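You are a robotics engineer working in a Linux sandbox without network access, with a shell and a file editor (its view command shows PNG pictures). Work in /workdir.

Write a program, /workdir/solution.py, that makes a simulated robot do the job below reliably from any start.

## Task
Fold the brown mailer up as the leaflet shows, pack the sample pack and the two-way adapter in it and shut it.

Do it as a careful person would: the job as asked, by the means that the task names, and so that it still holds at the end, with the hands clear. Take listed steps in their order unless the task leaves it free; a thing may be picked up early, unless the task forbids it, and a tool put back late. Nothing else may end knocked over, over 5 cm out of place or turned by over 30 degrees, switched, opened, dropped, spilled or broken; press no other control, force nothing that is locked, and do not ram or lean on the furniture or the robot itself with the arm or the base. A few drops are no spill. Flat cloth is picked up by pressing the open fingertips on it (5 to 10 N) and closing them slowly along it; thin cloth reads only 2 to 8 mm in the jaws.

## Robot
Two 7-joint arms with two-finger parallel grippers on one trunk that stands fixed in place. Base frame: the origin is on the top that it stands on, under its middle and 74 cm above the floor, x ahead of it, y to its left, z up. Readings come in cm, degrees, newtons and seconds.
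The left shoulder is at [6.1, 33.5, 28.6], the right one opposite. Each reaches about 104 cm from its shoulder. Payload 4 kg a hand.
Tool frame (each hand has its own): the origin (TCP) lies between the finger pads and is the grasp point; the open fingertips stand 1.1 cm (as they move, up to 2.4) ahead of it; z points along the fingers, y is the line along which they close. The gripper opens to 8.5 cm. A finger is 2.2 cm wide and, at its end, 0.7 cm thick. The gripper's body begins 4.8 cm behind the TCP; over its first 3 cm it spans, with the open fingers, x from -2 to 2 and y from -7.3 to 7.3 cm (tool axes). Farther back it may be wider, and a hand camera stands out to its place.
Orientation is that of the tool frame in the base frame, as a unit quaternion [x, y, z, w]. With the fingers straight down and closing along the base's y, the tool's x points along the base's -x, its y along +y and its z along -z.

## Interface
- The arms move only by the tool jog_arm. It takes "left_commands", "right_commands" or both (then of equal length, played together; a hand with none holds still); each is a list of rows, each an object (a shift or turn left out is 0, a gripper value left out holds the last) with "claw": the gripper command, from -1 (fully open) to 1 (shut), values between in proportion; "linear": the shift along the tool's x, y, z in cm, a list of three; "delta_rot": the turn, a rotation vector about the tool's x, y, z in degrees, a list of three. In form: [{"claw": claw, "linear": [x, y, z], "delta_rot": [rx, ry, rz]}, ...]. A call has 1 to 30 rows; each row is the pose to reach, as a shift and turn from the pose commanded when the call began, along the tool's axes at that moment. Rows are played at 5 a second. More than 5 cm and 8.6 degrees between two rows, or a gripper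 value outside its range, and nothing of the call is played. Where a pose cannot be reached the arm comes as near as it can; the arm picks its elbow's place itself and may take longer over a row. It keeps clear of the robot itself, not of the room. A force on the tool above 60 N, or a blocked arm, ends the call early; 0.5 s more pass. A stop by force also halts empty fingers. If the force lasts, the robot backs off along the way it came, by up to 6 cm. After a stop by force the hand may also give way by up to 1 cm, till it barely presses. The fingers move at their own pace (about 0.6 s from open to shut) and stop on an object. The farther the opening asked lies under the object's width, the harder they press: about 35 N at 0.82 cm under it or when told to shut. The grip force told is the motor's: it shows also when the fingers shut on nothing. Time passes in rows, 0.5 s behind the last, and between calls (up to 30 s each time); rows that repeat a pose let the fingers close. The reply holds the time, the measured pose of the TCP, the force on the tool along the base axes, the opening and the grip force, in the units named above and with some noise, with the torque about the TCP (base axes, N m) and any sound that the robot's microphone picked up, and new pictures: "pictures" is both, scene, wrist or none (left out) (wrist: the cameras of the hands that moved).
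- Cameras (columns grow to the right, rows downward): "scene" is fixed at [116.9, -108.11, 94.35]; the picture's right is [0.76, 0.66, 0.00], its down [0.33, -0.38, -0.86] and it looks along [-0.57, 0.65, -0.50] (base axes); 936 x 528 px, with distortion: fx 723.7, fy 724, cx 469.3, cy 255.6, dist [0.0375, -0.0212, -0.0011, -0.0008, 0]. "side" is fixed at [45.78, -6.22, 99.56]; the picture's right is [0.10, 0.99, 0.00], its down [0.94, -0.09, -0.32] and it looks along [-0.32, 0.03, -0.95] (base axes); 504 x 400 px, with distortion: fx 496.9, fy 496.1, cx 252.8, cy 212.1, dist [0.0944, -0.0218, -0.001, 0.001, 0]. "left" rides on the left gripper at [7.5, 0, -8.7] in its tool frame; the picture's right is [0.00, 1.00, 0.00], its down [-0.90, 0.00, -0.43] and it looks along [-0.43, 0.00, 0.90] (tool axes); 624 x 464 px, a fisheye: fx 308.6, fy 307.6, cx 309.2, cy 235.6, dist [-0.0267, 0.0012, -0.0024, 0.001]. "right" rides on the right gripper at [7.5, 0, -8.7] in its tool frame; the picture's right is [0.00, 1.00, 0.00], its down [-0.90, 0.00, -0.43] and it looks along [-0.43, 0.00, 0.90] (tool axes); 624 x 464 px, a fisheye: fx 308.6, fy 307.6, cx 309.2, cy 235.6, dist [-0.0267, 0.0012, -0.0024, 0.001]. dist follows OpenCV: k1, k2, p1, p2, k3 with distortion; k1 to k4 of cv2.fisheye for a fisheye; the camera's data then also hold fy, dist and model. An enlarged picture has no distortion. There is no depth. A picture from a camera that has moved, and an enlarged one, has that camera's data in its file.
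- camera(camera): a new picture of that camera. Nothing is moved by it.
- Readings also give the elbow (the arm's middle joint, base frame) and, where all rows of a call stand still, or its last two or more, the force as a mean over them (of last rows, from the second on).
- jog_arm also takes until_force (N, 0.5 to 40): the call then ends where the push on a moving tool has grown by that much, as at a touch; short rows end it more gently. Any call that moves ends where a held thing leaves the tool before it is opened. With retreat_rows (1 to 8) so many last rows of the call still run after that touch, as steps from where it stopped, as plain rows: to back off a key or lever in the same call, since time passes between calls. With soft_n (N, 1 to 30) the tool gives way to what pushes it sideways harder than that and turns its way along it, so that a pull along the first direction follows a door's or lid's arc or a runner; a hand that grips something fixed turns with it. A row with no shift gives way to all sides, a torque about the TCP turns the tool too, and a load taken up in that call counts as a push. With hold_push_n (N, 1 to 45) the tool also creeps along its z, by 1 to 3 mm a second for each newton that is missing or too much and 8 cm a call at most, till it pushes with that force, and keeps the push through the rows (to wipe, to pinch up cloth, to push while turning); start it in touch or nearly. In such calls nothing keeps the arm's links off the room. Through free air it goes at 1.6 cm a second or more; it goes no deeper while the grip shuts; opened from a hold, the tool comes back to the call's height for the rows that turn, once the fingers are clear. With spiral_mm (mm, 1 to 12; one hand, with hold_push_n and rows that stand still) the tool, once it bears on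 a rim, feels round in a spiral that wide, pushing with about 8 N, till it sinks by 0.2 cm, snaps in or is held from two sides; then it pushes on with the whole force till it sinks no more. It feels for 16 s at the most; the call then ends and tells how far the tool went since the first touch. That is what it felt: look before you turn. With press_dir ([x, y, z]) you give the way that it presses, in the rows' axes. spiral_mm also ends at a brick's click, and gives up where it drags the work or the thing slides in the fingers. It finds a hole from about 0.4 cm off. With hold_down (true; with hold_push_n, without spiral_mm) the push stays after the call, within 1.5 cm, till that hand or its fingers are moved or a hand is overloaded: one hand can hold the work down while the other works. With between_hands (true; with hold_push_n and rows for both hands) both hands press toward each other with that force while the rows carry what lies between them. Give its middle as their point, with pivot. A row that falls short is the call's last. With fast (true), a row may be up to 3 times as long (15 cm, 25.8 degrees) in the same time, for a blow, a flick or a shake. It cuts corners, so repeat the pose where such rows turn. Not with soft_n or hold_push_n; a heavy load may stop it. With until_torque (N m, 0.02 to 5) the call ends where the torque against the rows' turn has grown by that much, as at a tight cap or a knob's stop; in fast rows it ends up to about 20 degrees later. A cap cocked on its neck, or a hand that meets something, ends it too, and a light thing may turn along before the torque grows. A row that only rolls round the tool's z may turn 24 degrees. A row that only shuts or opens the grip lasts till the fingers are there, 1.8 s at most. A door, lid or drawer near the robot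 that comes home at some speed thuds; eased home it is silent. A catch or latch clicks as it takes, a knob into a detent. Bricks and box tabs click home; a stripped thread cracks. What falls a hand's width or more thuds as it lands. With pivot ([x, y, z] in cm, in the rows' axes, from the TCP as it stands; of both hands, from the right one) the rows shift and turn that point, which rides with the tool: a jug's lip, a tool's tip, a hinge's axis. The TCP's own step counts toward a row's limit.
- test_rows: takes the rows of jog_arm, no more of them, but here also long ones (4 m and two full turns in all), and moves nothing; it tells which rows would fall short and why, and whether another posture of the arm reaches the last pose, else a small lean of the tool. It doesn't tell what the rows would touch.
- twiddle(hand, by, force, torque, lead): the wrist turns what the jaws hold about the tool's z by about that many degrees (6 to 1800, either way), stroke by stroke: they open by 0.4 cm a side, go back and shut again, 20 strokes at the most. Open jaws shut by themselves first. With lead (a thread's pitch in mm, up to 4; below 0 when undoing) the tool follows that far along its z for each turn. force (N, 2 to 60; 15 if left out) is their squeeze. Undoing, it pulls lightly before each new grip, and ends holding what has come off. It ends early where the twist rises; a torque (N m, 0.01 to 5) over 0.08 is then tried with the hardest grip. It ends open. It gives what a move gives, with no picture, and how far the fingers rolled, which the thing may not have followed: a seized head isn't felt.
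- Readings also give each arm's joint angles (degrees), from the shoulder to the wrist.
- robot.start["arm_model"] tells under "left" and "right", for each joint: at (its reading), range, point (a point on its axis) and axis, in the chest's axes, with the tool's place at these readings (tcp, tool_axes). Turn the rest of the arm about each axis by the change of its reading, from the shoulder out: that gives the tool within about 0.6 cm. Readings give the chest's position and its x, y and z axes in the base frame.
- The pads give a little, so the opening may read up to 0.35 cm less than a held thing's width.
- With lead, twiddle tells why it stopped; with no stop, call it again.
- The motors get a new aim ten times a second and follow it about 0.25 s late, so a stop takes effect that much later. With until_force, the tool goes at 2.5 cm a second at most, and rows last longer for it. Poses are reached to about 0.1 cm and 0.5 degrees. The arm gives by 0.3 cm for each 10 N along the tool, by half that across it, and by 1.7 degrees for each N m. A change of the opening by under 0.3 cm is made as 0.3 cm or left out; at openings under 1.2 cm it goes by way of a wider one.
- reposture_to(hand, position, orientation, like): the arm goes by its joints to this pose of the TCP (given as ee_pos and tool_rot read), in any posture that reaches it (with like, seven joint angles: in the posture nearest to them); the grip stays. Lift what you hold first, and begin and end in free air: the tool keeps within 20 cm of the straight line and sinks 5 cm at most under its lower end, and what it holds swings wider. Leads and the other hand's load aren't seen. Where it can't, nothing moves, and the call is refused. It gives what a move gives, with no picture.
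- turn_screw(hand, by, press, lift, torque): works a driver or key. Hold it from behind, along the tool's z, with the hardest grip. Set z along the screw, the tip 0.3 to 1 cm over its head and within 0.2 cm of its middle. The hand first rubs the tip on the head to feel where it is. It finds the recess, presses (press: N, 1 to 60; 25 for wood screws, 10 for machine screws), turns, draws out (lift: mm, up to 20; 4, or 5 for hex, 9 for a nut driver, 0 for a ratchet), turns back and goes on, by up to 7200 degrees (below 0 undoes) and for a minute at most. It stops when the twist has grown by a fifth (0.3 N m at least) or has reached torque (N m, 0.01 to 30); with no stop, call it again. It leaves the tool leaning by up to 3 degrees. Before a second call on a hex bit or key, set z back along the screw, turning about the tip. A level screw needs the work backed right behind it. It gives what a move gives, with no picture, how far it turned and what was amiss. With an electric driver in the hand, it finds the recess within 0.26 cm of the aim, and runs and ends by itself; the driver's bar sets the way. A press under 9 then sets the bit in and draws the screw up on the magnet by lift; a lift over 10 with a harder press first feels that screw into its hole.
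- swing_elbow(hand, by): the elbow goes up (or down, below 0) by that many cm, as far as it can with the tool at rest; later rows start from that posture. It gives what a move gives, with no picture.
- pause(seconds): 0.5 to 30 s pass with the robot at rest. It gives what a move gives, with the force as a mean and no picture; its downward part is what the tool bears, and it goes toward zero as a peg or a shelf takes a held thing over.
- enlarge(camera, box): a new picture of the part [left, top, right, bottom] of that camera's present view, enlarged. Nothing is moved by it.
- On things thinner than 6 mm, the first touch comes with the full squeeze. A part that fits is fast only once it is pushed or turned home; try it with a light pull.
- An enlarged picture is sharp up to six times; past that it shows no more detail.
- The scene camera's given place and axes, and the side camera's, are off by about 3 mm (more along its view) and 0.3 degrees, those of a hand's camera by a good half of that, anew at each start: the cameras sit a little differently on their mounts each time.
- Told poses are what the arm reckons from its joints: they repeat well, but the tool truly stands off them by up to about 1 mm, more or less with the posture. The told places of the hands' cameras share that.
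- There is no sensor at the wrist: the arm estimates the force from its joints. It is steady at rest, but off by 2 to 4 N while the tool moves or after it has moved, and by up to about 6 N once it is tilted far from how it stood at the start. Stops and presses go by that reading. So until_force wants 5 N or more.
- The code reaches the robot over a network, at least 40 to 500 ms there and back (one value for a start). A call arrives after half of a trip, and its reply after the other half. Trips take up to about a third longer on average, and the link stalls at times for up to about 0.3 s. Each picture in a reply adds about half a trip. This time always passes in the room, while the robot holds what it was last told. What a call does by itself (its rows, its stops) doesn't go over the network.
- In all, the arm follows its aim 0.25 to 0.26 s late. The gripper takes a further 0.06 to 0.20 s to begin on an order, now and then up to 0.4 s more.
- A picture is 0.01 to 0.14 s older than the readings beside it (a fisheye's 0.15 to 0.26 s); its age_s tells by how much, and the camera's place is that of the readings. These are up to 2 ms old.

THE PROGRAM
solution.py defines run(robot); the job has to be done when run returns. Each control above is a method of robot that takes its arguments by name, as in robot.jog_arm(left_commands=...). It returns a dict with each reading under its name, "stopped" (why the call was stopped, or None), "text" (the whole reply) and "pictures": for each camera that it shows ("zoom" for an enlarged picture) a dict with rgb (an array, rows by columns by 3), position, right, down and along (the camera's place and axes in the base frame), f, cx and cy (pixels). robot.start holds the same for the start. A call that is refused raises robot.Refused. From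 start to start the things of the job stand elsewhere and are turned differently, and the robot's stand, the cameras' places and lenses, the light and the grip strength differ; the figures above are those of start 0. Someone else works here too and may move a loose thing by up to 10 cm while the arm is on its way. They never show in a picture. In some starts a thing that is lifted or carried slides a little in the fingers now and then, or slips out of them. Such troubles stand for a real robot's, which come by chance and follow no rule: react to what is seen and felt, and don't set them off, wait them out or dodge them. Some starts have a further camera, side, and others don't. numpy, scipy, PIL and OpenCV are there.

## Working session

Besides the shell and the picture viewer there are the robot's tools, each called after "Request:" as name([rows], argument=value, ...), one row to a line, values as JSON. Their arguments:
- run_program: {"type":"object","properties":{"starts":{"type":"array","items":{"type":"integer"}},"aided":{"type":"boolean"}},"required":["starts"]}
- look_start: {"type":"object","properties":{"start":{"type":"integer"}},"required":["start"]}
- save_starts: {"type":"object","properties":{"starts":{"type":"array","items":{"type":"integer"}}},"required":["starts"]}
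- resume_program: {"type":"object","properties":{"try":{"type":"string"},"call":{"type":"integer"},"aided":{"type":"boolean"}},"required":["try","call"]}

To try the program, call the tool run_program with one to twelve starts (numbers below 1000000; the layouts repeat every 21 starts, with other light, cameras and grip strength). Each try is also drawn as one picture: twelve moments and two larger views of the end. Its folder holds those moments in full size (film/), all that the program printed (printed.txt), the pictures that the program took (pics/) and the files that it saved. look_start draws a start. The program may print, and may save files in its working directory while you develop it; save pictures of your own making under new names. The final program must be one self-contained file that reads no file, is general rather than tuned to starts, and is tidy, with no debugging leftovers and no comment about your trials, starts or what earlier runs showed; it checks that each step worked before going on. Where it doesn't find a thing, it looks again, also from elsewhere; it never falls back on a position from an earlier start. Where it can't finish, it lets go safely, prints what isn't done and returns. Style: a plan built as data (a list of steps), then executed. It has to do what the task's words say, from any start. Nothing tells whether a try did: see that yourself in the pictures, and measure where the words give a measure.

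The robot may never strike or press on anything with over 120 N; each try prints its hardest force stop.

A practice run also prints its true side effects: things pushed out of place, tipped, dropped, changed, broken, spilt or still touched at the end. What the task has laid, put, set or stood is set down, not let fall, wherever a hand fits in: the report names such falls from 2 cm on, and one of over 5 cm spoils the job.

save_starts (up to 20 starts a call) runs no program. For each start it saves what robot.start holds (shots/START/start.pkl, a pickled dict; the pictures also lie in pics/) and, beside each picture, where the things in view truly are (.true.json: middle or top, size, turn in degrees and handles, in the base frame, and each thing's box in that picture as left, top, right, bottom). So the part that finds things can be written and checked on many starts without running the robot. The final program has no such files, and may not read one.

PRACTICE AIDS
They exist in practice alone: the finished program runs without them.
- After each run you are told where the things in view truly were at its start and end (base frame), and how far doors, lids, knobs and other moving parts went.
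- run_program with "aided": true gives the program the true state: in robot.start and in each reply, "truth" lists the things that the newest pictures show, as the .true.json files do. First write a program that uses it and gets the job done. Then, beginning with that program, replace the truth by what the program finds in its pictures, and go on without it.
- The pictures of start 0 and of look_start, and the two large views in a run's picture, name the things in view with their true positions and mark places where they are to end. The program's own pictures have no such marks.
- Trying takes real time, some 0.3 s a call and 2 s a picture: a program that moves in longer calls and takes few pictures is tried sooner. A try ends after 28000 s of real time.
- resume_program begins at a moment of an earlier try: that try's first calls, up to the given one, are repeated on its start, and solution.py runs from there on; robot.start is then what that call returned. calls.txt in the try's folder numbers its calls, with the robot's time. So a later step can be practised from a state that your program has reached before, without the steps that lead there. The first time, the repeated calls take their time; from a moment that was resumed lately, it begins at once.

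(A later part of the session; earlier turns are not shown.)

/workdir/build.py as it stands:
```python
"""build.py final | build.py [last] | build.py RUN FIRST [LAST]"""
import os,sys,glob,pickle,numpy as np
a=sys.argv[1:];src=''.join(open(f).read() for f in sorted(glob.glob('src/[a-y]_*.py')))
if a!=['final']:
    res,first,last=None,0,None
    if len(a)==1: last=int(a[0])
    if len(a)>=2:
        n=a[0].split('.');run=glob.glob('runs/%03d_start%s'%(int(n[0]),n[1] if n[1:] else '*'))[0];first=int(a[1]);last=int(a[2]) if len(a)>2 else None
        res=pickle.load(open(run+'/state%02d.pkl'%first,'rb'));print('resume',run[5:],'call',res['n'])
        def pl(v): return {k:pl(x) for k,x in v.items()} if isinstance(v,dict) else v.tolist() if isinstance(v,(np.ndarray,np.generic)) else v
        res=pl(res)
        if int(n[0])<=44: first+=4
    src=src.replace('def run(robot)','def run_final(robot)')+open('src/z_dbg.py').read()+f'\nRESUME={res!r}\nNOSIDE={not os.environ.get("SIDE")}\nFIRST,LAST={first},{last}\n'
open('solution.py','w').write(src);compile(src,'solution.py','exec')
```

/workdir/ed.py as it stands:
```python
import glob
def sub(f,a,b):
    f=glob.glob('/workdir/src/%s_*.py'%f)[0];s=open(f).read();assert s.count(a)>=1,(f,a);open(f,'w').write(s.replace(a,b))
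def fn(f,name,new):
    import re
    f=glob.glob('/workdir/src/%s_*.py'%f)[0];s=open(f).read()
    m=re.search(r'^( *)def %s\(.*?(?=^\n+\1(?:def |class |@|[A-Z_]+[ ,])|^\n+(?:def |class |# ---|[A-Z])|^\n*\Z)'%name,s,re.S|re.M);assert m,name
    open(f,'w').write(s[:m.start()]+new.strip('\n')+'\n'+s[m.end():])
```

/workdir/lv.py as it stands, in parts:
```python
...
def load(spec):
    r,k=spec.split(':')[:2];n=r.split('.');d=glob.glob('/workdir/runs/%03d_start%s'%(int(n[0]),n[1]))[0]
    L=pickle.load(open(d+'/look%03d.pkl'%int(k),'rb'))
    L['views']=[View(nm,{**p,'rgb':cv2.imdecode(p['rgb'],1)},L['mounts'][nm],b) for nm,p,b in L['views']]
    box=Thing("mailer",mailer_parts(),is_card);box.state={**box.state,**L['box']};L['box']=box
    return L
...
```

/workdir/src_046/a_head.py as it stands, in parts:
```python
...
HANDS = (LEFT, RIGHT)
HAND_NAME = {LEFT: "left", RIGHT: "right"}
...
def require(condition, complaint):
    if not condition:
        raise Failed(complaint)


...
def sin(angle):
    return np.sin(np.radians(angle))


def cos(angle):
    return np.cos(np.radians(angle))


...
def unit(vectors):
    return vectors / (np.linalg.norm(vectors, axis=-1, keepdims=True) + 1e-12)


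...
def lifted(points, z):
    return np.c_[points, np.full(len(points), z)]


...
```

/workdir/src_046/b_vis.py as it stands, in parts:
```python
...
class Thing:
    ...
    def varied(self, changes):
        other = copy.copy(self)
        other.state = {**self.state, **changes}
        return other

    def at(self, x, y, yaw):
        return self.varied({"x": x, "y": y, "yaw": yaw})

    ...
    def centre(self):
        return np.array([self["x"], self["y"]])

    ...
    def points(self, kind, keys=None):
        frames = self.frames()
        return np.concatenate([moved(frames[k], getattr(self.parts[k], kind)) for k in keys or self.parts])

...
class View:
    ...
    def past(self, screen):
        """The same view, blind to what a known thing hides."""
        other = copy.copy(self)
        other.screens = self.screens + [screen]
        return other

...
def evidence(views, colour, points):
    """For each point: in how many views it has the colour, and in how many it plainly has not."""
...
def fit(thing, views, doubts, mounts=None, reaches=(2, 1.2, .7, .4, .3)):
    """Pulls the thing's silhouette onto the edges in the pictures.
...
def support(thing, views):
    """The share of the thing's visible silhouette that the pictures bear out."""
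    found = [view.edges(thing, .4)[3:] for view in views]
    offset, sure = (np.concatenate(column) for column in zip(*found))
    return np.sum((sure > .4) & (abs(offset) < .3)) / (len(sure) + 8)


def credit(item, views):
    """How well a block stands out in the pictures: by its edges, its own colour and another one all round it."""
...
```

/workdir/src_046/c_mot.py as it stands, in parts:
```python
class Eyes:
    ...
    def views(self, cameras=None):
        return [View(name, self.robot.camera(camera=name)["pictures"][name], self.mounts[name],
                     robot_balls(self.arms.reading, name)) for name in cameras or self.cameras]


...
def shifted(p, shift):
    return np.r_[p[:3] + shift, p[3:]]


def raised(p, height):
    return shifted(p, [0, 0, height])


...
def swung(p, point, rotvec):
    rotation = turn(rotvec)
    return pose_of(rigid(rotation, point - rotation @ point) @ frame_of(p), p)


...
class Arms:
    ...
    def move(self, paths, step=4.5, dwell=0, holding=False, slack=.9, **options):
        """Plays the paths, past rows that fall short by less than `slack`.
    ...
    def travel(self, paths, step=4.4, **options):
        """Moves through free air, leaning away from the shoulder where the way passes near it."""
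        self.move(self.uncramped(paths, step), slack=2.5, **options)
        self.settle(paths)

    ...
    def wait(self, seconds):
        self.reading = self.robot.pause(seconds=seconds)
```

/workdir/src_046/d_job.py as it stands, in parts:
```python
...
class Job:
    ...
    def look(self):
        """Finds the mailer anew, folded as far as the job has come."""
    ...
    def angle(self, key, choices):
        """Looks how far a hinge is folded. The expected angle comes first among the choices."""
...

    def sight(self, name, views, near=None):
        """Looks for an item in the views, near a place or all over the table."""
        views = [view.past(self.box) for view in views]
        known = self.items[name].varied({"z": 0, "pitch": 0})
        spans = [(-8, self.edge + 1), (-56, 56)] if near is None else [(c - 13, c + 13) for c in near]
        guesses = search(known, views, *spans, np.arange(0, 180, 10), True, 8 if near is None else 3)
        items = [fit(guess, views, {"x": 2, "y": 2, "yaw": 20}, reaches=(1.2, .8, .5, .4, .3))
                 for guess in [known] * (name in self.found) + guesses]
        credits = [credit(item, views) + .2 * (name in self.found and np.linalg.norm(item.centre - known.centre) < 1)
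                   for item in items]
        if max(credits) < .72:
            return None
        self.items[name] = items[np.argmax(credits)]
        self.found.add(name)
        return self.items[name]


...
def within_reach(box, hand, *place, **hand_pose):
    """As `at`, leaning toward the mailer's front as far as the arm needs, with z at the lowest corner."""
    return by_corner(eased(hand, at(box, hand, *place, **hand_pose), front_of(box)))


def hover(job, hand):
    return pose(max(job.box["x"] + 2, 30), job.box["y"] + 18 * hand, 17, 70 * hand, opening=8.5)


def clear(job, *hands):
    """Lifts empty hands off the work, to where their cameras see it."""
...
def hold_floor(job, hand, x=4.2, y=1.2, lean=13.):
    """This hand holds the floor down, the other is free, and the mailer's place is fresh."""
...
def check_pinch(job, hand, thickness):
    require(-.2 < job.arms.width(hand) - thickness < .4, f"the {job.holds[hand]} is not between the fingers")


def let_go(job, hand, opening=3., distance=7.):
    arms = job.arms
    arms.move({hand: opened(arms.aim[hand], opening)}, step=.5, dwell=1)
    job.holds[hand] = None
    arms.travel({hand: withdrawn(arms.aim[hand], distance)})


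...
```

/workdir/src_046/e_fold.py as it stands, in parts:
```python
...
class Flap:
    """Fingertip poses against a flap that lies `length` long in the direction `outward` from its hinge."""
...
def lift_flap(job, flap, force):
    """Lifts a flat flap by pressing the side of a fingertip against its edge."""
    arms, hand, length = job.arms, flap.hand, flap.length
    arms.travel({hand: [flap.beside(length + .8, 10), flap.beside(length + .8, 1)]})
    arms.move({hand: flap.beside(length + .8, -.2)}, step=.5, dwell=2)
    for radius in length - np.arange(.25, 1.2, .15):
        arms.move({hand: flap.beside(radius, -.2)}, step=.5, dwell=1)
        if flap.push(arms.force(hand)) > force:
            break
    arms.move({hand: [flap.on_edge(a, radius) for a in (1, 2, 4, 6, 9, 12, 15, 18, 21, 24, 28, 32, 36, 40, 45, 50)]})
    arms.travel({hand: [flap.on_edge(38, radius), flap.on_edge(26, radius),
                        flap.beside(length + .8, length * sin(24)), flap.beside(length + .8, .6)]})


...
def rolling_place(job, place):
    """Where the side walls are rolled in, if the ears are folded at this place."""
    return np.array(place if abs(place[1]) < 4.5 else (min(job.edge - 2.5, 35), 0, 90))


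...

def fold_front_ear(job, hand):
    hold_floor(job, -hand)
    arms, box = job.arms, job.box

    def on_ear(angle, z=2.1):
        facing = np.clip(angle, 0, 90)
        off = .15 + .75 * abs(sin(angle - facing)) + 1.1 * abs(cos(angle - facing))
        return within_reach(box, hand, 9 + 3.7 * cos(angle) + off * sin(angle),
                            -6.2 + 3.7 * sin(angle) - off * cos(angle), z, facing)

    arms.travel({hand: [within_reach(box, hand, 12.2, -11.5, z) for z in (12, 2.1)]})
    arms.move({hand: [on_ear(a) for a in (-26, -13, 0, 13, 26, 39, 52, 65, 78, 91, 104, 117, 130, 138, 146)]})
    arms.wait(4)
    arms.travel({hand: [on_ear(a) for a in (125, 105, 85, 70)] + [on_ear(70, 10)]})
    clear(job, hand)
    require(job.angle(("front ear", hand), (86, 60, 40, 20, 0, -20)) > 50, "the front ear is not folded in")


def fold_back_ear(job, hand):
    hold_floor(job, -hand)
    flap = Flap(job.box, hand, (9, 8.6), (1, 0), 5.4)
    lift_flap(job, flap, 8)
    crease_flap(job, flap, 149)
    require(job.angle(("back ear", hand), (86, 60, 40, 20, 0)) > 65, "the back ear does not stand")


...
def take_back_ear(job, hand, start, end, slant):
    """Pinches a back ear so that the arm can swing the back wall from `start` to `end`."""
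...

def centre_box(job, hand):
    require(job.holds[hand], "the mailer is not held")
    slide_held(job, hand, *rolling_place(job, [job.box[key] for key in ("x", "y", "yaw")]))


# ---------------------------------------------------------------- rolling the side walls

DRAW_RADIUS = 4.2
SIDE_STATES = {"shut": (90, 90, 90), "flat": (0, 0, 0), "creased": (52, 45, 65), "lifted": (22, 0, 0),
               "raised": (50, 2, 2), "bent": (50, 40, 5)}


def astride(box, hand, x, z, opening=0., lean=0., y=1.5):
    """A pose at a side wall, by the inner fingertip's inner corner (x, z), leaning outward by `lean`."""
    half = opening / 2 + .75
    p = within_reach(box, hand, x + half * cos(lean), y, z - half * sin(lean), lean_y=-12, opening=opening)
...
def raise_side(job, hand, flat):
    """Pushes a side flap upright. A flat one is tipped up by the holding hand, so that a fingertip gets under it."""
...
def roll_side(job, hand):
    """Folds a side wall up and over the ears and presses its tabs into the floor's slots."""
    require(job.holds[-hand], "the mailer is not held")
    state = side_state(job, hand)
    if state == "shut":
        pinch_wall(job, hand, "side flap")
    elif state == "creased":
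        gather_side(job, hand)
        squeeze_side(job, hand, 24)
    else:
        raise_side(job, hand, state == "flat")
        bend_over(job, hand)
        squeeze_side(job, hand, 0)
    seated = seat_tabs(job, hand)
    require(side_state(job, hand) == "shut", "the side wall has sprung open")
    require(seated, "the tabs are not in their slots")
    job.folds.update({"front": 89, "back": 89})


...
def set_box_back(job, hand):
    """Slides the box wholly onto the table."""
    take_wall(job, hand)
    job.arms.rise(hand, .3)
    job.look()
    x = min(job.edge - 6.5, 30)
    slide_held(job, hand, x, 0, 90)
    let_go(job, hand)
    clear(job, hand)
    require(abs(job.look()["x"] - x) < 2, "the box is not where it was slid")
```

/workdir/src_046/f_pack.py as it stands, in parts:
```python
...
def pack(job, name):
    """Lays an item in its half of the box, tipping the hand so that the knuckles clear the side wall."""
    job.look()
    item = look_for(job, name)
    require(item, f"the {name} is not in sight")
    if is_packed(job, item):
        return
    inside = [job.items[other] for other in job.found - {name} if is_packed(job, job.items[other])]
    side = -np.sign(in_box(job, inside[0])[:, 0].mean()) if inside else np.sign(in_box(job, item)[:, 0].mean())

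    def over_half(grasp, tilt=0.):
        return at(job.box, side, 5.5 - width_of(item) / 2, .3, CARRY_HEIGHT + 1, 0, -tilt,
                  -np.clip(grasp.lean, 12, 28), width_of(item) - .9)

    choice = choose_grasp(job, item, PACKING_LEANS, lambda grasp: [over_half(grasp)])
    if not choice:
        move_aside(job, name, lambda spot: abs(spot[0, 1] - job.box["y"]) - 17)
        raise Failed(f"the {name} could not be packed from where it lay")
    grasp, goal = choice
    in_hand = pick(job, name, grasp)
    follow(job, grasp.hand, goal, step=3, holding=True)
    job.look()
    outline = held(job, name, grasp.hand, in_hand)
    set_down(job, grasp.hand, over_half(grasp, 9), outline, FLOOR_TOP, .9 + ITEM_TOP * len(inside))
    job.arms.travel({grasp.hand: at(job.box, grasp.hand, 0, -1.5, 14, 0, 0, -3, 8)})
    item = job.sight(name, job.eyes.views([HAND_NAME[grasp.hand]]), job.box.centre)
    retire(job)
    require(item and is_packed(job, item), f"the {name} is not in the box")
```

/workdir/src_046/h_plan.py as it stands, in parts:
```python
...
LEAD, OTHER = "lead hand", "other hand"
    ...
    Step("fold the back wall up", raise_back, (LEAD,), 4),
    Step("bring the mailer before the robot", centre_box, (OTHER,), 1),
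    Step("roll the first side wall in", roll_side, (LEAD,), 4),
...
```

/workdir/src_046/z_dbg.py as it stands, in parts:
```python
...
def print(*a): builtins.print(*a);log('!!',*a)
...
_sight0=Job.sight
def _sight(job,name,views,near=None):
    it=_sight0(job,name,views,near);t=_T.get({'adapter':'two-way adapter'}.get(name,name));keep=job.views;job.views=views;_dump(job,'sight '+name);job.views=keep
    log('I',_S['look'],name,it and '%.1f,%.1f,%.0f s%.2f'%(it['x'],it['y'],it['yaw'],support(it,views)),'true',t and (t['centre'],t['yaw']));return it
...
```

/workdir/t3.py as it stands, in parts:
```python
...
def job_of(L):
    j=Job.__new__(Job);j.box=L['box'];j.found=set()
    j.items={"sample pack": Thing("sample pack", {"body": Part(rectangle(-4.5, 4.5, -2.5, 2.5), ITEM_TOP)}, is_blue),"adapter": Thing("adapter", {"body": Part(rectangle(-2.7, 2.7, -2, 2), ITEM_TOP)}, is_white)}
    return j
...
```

```bash
cd /workdir && python3 sm.py 46.111 s 12 16 | cut -c1-170 | head -60; echo; python3 sm.py 46.119 s 18 19 | cut -c1-170; echo; python3 sm.py 46.107 s 18 19 | cut -c1-170
```

```text
== 12 fold the back wall up #293 t358
L 44 #297 hold_floor<raise_back s0.95 err -0.05,0.03,-0.3 
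L 45 #301 s0.95 err -0.05,0.03,-0.3 
A bw 0.1 true 0.0
. #304 t369 pinch<take_back_ear beR=90
. #305 t372 swing_back_wall<raise_back bw=50
L 46 #309 s0.95 err -0.03,0.06,-0.2 
A bw 50.5 true 49.7
L 47 #315 s0.94 err 0.05,-0.06,0.0
A bw 50.0 true 49.2
. #318 t386 pinch<take_back_ear beL=90
. #319 t388 let_go<raise_back beR=84
L 48 #325 press_floor<raise_back s0.97 err -0.02,-0.08,-0.0 
. #326 t394 press_floor<raise_back bw=48
. #327 t396 press<press_floor b@[30.1,6.2,0.2] 76/0
L 49 #331 press_floor<raise_back s0.96 err -0.05,-0.08,-0.1 
. #332 t399 swing_back_wall<raise_back bw=88
L 50 #336 s0.96 err -0.04,0.00,-0.1
A bw 87.8 true 87.6
. #337 t402 swing_back_wall<raise_back bw=90
L 51 #341 s0.95 err -0.03,0.01,-0.1
A bw 90.5 true 90.2
== 13 bring the mailer before the robot #343 t407
. #345 t410 slide_held<centre_box LF(2,1,5)w0.3 beL=99 b@[31.8,1.0,0.2] 100/0
L 52 #350 slide_held<centre_box s0.97 err 0.00,-0.02,-0.2
== 14 roll the first side wall in #350 t411
L 53 #358 side_state<roll_side s0.97 err 0.00,-0.02,-0.2
. #360 t421 raise_side<roll_side OL=6 b@[31.8,1.1,1.1] 100/6
. #362 t424 raise_side<roll_side OL=1 OR=14 TR=7 IR=7 b@[31.9,1.0,0.2] 100/0
. #364 t429 raise_side<roll_side feR=89 beR=89 OR=88 TR=5 IR=4
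. #365 t433 bend_over<roll_side OR=90 TR=68 IR=10
. #366 t435 bend_over<roll_side OR=87 TR=73
. #367 t438 squeeze_side<roll_side TR=94 IR=12
. #368 t439 squeeze_side<roll_side TR=88 IR=38
. #369 t440 squeeze_side<roll_side TR=90 IR=56
. #370 t441 squeeze_side<roll_side TR=94 IR=58
. #371 t443 squeeze_side<roll_side RF(-0,6,3)w2.3 OR=90 TR=84 IR=81
. #372 t444 squeeze_side<roll_side RF(-3,4,5)w1.8 TR=73 IR=98
. #373 t445 squeeze_side<roll_side TR=69 IR=111
. #374 t446 squeeze_side<roll_side RF(0,5,5)w0.9 
. #375 t447 squeeze_side<roll_side RF(-1,5,5)w1.0 
. #376 t448 squeeze_side<roll_side RF(-1,3,6)w1.0 
. #377 t449 seat_tabs<roll_side RF(-4,-0,29)w1.0 TR=76 IR=104
. #378 t450 seat_tabs<roll_side RF(-5,-2,35)w1.0 TR=81 IR=99 heard: click, click
. #379 t451 seat_tabs<roll_side RF(-5,1,38)w1.0 
. #380 t453 seat_tabs<roll_side RF(0,5,8)w1.0 
. #381 t454 seat_tabs<roll_side IR=97
. #385 t461 press<seat_tabs TR=95 IR=86
. #386 t462 rise<seat_tabs b@[31.7,0.8,0.2] 98/0
L 54 #395 side_state<roll_side s0.87 err 0.03,0.07,0.5 fw+3
== 15 change hands #395 t465
L 55 #399 take_wall s0.86 err 0.02,0.07,0.5 fw+3
. #403 t477 let_go<take_wall fw=91 feL=69 beL=84
== 16 roll the second side wall in #405 t482
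L 56 #413 side_state<roll_side s0.90 err 0.00,-0.08,0.2
. #415 t490 raise_side<roll_side b@[31.6,0.7,1.2] 98/6
. #417 t492 raise_side<roll_side fw=89 OL=11 TL=10 IL=9 b@[31.7,0.8,0.3] 98/1
. #419 t498 raise_side<roll_side fw=87 feL=73 OL=6 IL=-0
. #423 t507 squeeze_side<roll_side TL=35
. #426 t512 squeeze_side<roll_side beL=87

== 18 pack the sample pack #404 t587
L 51 #408 pack s0.91 err -0.04,0.01,-0.1
I 52 sample pack 28.4,-33.3,149 s0.82 true ([28.3, -33.3, 1.0], -31.0)
G sample pack (-1, -31, 12, [30.0, -3.0, 10.0, -0.0]) 1s
I 53 sample pack 28.3,-33.3,149 s0.87 true ([28.3, -33.3, 1.0], -31.0)
. #418 t601 pick<pack s@[26.9,-33.0,1.0] -31/0
I 54 sample pack None true ([22.8, -31.8, 1.0], -31.0)
!! Trouble with 'pack the sample pack': the sample pack has moved.
. #421 t605 retire<back_off s@[22.8,-31.8,1.0] -31/0
L 55 #426 pack s0.91 err -0.04,0.03,-0.1
I 56 sample pack 22.9,-31.8,149 s0.89 true ([22.8, -31.8, 1.0], -31.0)
G sample pack (-1, -31, 20, [30.0, -3.0, 10.0, -0.0]) 1s
I 57 sample pack 22.8,-31.7,149 s0.86 true ([22.8, -31.8, 1.0], -31.0)
I 58 sample pack 22.8,-31.8,149 s0.88 true ([22.8, -31.8, 1.0], -31.0)
. #440 t625 pick<pack s@[22.9,-31.9,1.3] -31/0
. #441 t626 pick<pack s@[22.9,-31.8,3.3] -31/0
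. #442 t630 follow<pack s@[29.8,-3.1,10.5] 0/0
L 59 #446 pack s0.95 err -0.04,-0.01,-0.0
. #451 t637 set_down<pack s@[29.9,-3.1,10.5] 2/9
. #452 t640 set_down<pack s@[29.9,-3.1,4.5] 2/9
. #453 t642 set_down<pack s@[29.9,-3.1,2.1] 2/9
. #454 t644 set_down<pack s@[29.9,-3.2,1.3] 2/0
I 60 sample pack None true ([29.9, -3.2, 1.3], 2.0)
!! Trouble with 'pack the sample pack': the sample pack is not in the box.
L 61 #465 pack s0.92 err -0.04,0.02,-0.1
I 62 sample pack 29.9,-3.1,2 s0.56 true ([29.9, -3.2, 1.3], 2.0)
== 19 pack the adapter #469 t656
L 63 #473 pack s0.91 err -0.04,0.03,-0.1
I 64 adapter 29.6,34.1,222 s0.78 true ([29.1, 33.6, 1.0], -138.0)
G adapter (1, 42, 12, [30.0, 3.0, 10.0, -0.0]) 1s
I 65 adapter 29.7,34.1,222 s0.78 true ([29.1, 33.6, 1.0], -138.0)
I 66 adapter 29.7,34.1,223 s0.78 true ([29.1, 33.6, 1.0], -138.0)
. #487 t678 pick<pack t@[29.2,33.6,1.2] -138/0
. #488 t679 pick<pack t@[29.2,33.6,3.1] -138/0
. #489 t683 follow<pack t@[29.1,3.4,10.6] 179/0
L 67 #493 pack s0.95 err -0.10,0.04,0.2
. #498 t690 set_down<pack t@[29.0,3.4,10.6] 179/9
. #499 t693 set_down<pack t@[29.0,3.5,4.4] 179/9
. #500 t695 set_down<pack t@[29.0,3.4,1.9] 179/9
. #501 t697 set_down<pack t@[29.0,3.6,1.3] 180/0
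I 68 adapter 29.1,3.7,-1 s0.58 true ([29.0, 3.6, 1.3], 180.0)

== 18 pack the sample pack #369 t474
L 49 #373 pack s0.90 err 0.04,-0.01,0.5
I 50 sample pack 25.7,-25.5,106 s0.85 true ([25.6, -25.4, 1.0], 106.0)
G sample pack (-1, -74, 34, [30.0, -3.0, 10.0, 1.0]) 1s
I 51 sample pack 25.6,-25.4,106 s0.86 true ([25.6, -25.4, 1.0], 106.0)
I 52 sample pack 25.6,-25.5,105 s0.88 true ([25.6, -25.4, 1.0], 106.0)
. #387 t490 pick<pack s@[25.7,-25.6,1.2] 106/0
. #388 t492 pick<pack s@[25.7,-25.7,1.0] 104/0 LEFT
!! Trouble with 'pack the sample pack': stopped in row 2 (right hand): the held thing left the tool; the commanded pose is now the measured one.
L 53 #396 pack s0.89 err 0.05,-0.03,0.5
I 54 sample pack 25.8,-25.8,104 s0.84 true ([25.7, -25.7, 1.0], 104.0)
G sample pack (-1, -76, 34, [30.0, -3.0, 10.0, 1.0]) 1s
I 55 sample pack 25.7,-25.8,104 s0.86 true ([25.7, -25.7, 1.0], 104.0)
I 56 sample pack 25.6,-25.8,104 s0.87 true ([25.7, -25.7, 1.0], 104.0)
. #410 t513 pick<pack s@[25.8,-25.8,1.2] 104/0
. #411 t514 pick<pack s@[25.7,-25.8,3.2] 104/0
. #412 t519 follow<pack s@[29.8,-3.0,10.1] -179/6
L 57 #416 pack s0.91 err 0.06,-0.03,0.5
. #421 t524 set_down<pack s@[29.5,-2.9,10.1] -176/10
. #422 t527 set_down<pack s@[29.5,-2.9,5.1] -176/10
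. #423 t529 set_down<pack s@[29.5,-2.9,2.6] -176/10
. #424 t531 set_down<pack s@[29.5,-3.1,1.3] -177/0
I 58 sample pack None true ([29.5, -3.1, 1.3], -177.0)
!! Trouble with 'pack the sample pack': the sample pack is not in the box.
L 59 #435 pack s0.87 err 0.03,0.01,0.5
I 60 sample pack 29.5,-3.0,3 s0.60 true ([29.5, -3.1, 1.3], -177.0)
== 19 pack the adapter #439 t542
L 61 #443 pack s0.88 err 0.04,0.01,0.5
I 62 adapter 26.5,41.5,17 s0.78 true ([27.3, 41.7, 1.0], 15.0)
G adapter (1, 17, 12, [30.0, 4.0, 10.0, 1.0]) 2s
I 63 adapter 26.5,41.5,16 s0.88 true ([27.3, 41.7, 1.0], 15.0)
I 64 adapter 26.5,41.4,16 s0.87 true ([27.3, 41.7, 1.0], 15.0)
. #457 t561 pick<pack t@[27.3,41.7,1.2] 15/0
. #458 t562 pick<pack t@[27.3,41.7,3.2] 15/0
. #459 t566 follow<pack t@[30.3,3.5,10.5] 0/0
L 65 #463 pack s0.93 err -0.02,0.03,0.5
. #468 t572 set_down<pack t@[30.3,3.5,10.5] -1/9
. #469 t575 set_down<pack t@[30.2,3.5,4.3] -1/9
. #470 t577 set_down<pack t@[30.2,3.5,1.8] -1/9
. #471 t578 set_down<pack t@[30.2,3.6,1.3] -1/0
I 66 adapter 28.8,3.7,-0 s0.58 true ([30.2, 3.6, 1.3], -1.0)
```

```bash
cd /workdir && cat > /tmp/e1.py <<'EOF'
from ed import *
sub('e','Flap(job.box, hand, (9, 8.6), (1, 0), 5.4)','Flap(job.box, hand, (9, 7.75), (1, 0), 5.4)')
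sub('e','length - np.arange(.25, 1.2, .15)','length - np.arange(.5, 1.2, .15)')
fn('e','fold_front_ear','''
def turn_front_ear(job, hand):
    """Pushes a front ear far round, so that it springs back to about square."""
    arms, box = job.arms, job.box

    def on_ear(angle, z=2.1):
        facing = np.clip(angle, 0, 90)
        off = .15 + .75 * abs(sin(angle - facing)) + 1.1 * abs(cos(angle - facing))
        return within_reach(box, hand, 9 + 3.7 * cos(angle) + off * sin(angle),
                            -6.2 + 3.7 * sin(angle) - off * cos(angle), z, facing)

    arms.travel({hand: [within_reach(box, hand, 12.2, -11.5, z) for z in (12, 2.1)]})
    arms.move({hand: [on_ear(a) for a in (-26, -13, 0, 13, 26, 39, 52, 65, 78, 91, 104, 117, 130, 138, 146)]})
    arms.wait(4)
    arms.travel({hand: [on_ear(a) for a in (125, 105, 85, 70)] + [on_ear(70, 10)]})
    clear(job, hand)
    require(job.angle(("front ear", hand), (86, 60, 40, 20, 0, -20)) > 50, "the front ear is not folded in")


def fold_front_ear(job, hand):
    hold_floor(job, -hand)
    turn_front_ear(job, hand)
''')
fn('e','slide_held','''
def is_at(box, x, y, yaw):
    return np.linalg.norm(box.centre - (x, y)) < 1.5 and abs(box["yaw"] - yaw) < 4


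def slide_held(job, x, y, yaw):
    """Slides the mailer to a place with the hands that hold it."""
    box, arms = job.box, job.arms
    shift = np.array([x - box["x"], y - box["y"], 0])
    paths, widths = {}, {hand: arms.width(hand) for hand in HANDS if job.holds[hand]}
    for hand in HANDS:
        if hand in widths:
            poses = [shifted(swung(arms.aim[hand], np.r_[box.centre, 0], [0, 0, share * (yaw - box["yaw"])]), share * shift)
                     for share in np.linspace(0, 1, 5)]
            paths[hand] = [raised(p, .2) for p in poses] + poses[-1:]
        elif shift[1] * hand > 0:
            arms.travel({hand: shifted(hover(job, hand), shift * [0, 1, 0])})
    arms.move(paths, step=1.5, holding=True)
    job.box = box.at(x, y, yaw)
    for hand, width in widths.items():
        check_pinch(job, hand, width)
''')
fn('e','centre_box','''
def centre_box(job, hand):
    """Slides the mailer by both back ears to where the side walls are rolled in. This hand then lets go."""
    box = job.look()
    place = rolling_place(job, [box["x"], box["y"], box["yaw"]])
    if not is_at(box, *place):
        for h in HANDS:
            if not job.holds[h]:
                take_back_ear(job, h, box["back"], box["back"], 38)
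        slide_held(job, *place)
        require(is_at(job.look(), *place), "the mailer is not where it was slid")
    if job.holds[hand]:
        let_go(job, hand, 2.5)
        clear(job, hand)
''')
sub('e','''    slide_held(job, hand, x, 0, 90)
    let_go(job, hand)
    clear(job, hand)
    require(abs(job.look()["x"] - x) < 2, "the box is not where it was slid")''','''    slide_held(job, x, 0, 90)
    let_go(job, hand)
    clear(job, *HANDS)
    require(is_at(job.look(), x, 0, 90), "the box is not where it was slid")''')
sub('e','''    else:
        raise_side(job, hand, state == "flat")''','''    else:
        if job.angle(("front ear", hand), (86, 75, 60, 40)) < 78:
            turn_front_ear(job, hand)
        raise_side(job, hand, state == "flat")''')
sub('h','centre_box, (OTHER,), 1)','centre_box, (LEAD,), 3)')
EOF
PYTHONPATH=. python3 /tmp/e1.py && cat t5.py | head -40; cat lv.py
```

```text
from t3 import *
def parts(item,views):
    rim=item.points("rim");around=rim+1.6*lifted(unit(rim[:,:2]-item.centre),0);around[:,2]=0
    has,lacks=(v.sum() for v in evidence(views,item.colour,item.points("face")))
    stray,bare=(v.sum() for v in evidence([v.past(item) for v in views],item.colour,around))
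    return 'sup%.2f own%.2f(%d) stray%.2f edges%s'%(support(item,views),has/(has+lacks+1),has+lacks,stray/(stray+bare+1),[len(v.edges(item,.4)[0]) for v in views])
for k in sys.argv[1:]:
    L=load(k);name=L['tag'][6:];T=L['truth'][{'adapter':'two-way adapter'}.get(name,name)];j=job_of(L);vs=[v.past(j.box) for v in L['views']]
    its=[fit(j.items[name].at(*(T['centre'][:2]+s*heading(T['yaw'])),T['yaw']),vs,{"x":2,"y":2,"yaw":20},reaches=(1.2,.8,.5,.4,.3)) for s in(-.9,.9)]
    it=max(its,key=lambda i:credit(i,vs));print(k,name[0],it.centre.round(1),parts(it,vs))
"""lv.py RUN.START:LOOK[:item] ... -> pics/a.png crops round the item (or whole views)"""
import sys,glob,pickle,cv2,numpy as np
exec(''.join(open(f).read() for f in sorted(glob.glob('/workdir/src/[a-y]_*.py'))))
def load(spec):
    r,k=spec.split(':')[:2];n=r.split('.');d=glob.glob('/workdir/runs/%03d_start%s'%(int(n[0]),n[1]))[0]
    L=pickle.load(open(d+'/look%03d.pkl'%int(k),'rb'))
    L['views']=[View(nm,{**p,'rgb':cv2.imdecode(p['rgb'],1)},L['mounts'][nm],b) for nm,p,b in L['views']]
    box=Thing("mailer",mailer_parts(),is_card);box.state={**box.state,**L['box']};L['box']=box
    return L
if __name__=='__main__':
    rows=[]
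    for s in sys.argv[1:]:
        L=load(s);nm={'s':'sample pack','t':'two-way adapter','b':'brown mailer'}[s.split(':')[2]];row=[]
        c=np.array(L['truth'][nm]['centre'],float)
        for v in L['views'][:4]:
            u,w=v.pixels(c[None]);u,w=int(u[0]),int(w[0]);r=int((9 if nm[0]!='b' else 22)*v.picture['f']/np.linalg.norm(c-v.origin))
            im=cv2.warpAffine(v.picture['rgb'],np.float32([[110/r,0,110-u*110/r],[0,110/r,110-w*110/r]]),(220,220))
            cv2.putText(im,s+' '+v.name+str(int(v.past(L['box']).sees(c[None]+[0,0,1])[0])),(2,12),0,.4,(255,255,0));row.append(im)
        rows.append(np.hstack(row+[np.zeros((220,220,3),np.uint8)]*(3-len(row)))[:,:660])
    if len(rows)%2: rows.append(rows[0]*0)
    cv2.imwrite('/workdir/pics/a.png',np.vstack([np.hstack(rows[i:i+2]) for i in range(0,len(rows),2)])[...,::-1])
```

```bash
cd /workdir && cat t3.py | head -30; cat > t8.py <<'EOF'
from t3 import *
def comps(item,views):
    rim=item.points("rim");around=rim+1.6*lifted(unit(rim[:,:2]-item.centre),0);around[:,2]=item['z']
    has,lacks=evidence(views,item.colour,item.points("face"))
    stray,bare=evidence([v.past(item) for v in views],item.colour,around)
    return 'sup%.2f own%.2f seen%.2f stray%.2f ring%.2f credit%.2f'%(support(item,views),has.sum()/(has+lacks+.05).sum(),(has>.5).mean(),stray.sum()/(stray+bare+.02).sum(),(bare>.5).mean(),credit(item,views))
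for k in sys.argv[1:]:
    L=load(k);name=L['tag'][6:];T=L['truth'][{'adapter':'two-way adapter'}.get(name,name)];j=job_of(L);vs=[v.past(j.box) for v in L['views']]
    it=fit(j.items[name].at(*T['centre'][:2],T['yaw']).varied({'z':0}),vs,{"x":2,"y":2,"yaw":20},reaches=(1.2,.8,.5,.4,.3))
    print(k,name[0],it.centre.round(1),T['centre'],comps(it,vs))
EOF
python3 t8.py 46.119:60 46.119:62 46.119:68 46.107:58 46.107:60 46.107:66 46.123:9 46.123:10 46.123:22; python3 lv.py 46.119:60:s 46.107:58:s 46.107:66:t 46.123:9:s
```

```text
from lv import *
import time
def job_of(L):
    j=Job.__new__(Job);j.box=L['box'];j.found=set()
    j.items={"sample pack": Thing("sample pack", {"body": Part(rectangle(-4.5, 4.5, -2.5, 2.5), ITEM_TOP)}, is_blue),"adapter": Thing("adapter", {"body": Part(rectangle(-2.7, 2.7, -2, 2), ITEM_TOP)}, is_white)}
    return j
if __name__=='__main__':
  t0=time.time();n=0
  for d in sorted(glob.glob('runs/044*')):
    out=[];seen=set()
    E=[float(l.split()[1]) for l in open(d+'/log.txt') if l.startswith('E ')][0]
    for l in open(d+'/log.txt'):
        if not l.startswith('I '): continue
        k=int(l.split()[1]);L=load(f'44.{d[14:]}:{k}');name=L['tag'][6:];T=L['truth'].get({'adapter':'two-way adapter'}.get(name,name))
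        key=(name,len(L['views']),tuple(np.round(L['views'][0].origin/3)))
        if key in seen or len(L['views'])<3: continue
        seen.add(key)
        if not T or T['centre'][2]>1.5: continue
        j=job_of(L);j.edge=E;it=j.sight(name,L['views']);n+=1
        c=np.array(T['centre'][:2])-(.9*heading(T['yaw']) if name=='adapter' else 0)
        e=it and min(np.linalg.norm(it.centre-c),np.linalg.norm(it.centre-2*np.array(T['centre'][:2])+c))
        out.append(f"{k}{name[0]}:"+('%.1f/%.2f'%(e,credit(it,[v.past(j.box) for v in L['views']])) if it else 'None'))
    print(d[14:],*out)
  print(n,time.time()-t0)
46.119:60 s [29.8 -3.2] [29.9, -3.2, 1.3] sup0.84 own0.73 seen0.75 stray0.00 ring0.48 credit0.49
46.119:62 s [29.9 -3.1] [29.9, -3.2, 1.3] sup0.89 own0.79 seen0.91 stray0.00 ring0.98 credit0.94
46.119:68 a [29.1  3.7] [29.0, 3.6, 1.3] sup0.58 own0.72 seen0.73 stray0.00 ring1.00 credit0.69
46.107:58 s [29.1 -3.2] [29.5, -3.1, 1.3] sup0.73 own0.77 seen0.81 stray0.00 ring0.48 credit0.48
46.107:60 s [29.5 -3. ] [29.5, -3.1, 1.3] sup0.70 own0.78 seen0.94 stray0.00 ring0.79 credit0.83
46.107:66 a [29.4  3.6] [30.2, 3.6, 1.3] sup0.57 own0.95 seen1.00 stray0.00 ring1.00 credit0.75
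46.123:9 s [ 20.1 -33.9] [20.1, -33.9, 1.0] sup0.00 own0.00 seen0.00 stray0.00 ring0.10 credit0.00
46.123:10 s [ 20.1 -33.9] [20.1, -33.9, 1.0] sup0.00 own0.00 seen0.00 stray0.00 ring0.10 credit0.00
46.123:22 s [ 19.9 -33.7] [20.1, -33.9, 1.0] sup0.47 own0.38 seen0.03 stray0.18 ring0.19 credit0.00
```

View /workdir/pics/a.png

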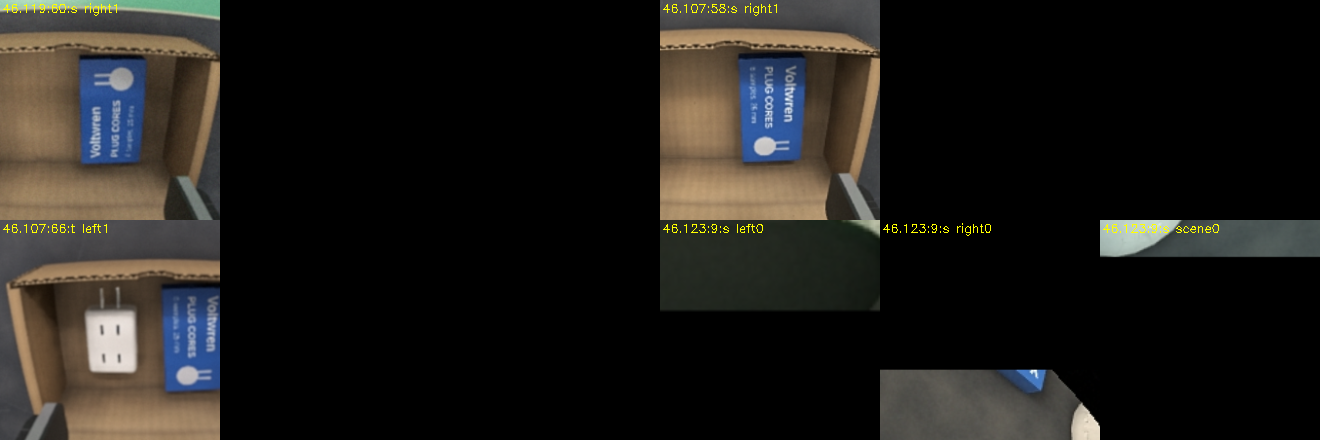

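```bash
cd /workdir && cat > /tmp/e2.py <<'EOF'
from ed import *
sub('d','def sight(self, name, views, near=None):','def sight(self, name, views, near=None, least=.72):')
sub('d','if max(credits) < .72:','if max(credits) < least:')
sub('f','job.eyes.views([HAND_NAME[grasp.hand]]), job.box.centre)','job.eyes.views([HAND_NAME[grasp.hand]]), job.box.centre, least=.4)')
sub('z','def _sight(job,name,views,near=None):\n    it=_sight0(job,name,views,near)','def _sight(job,name,views,near=None,**k):\n    it=_sight0(job,name,views,near,**k)')
EOF
PYTHONPATH=. python3 /tmp/e2.py && SIDE=1 python3 build.py && rm -rf src_049 && cp -r src src_049
```

```text
(no output)
```

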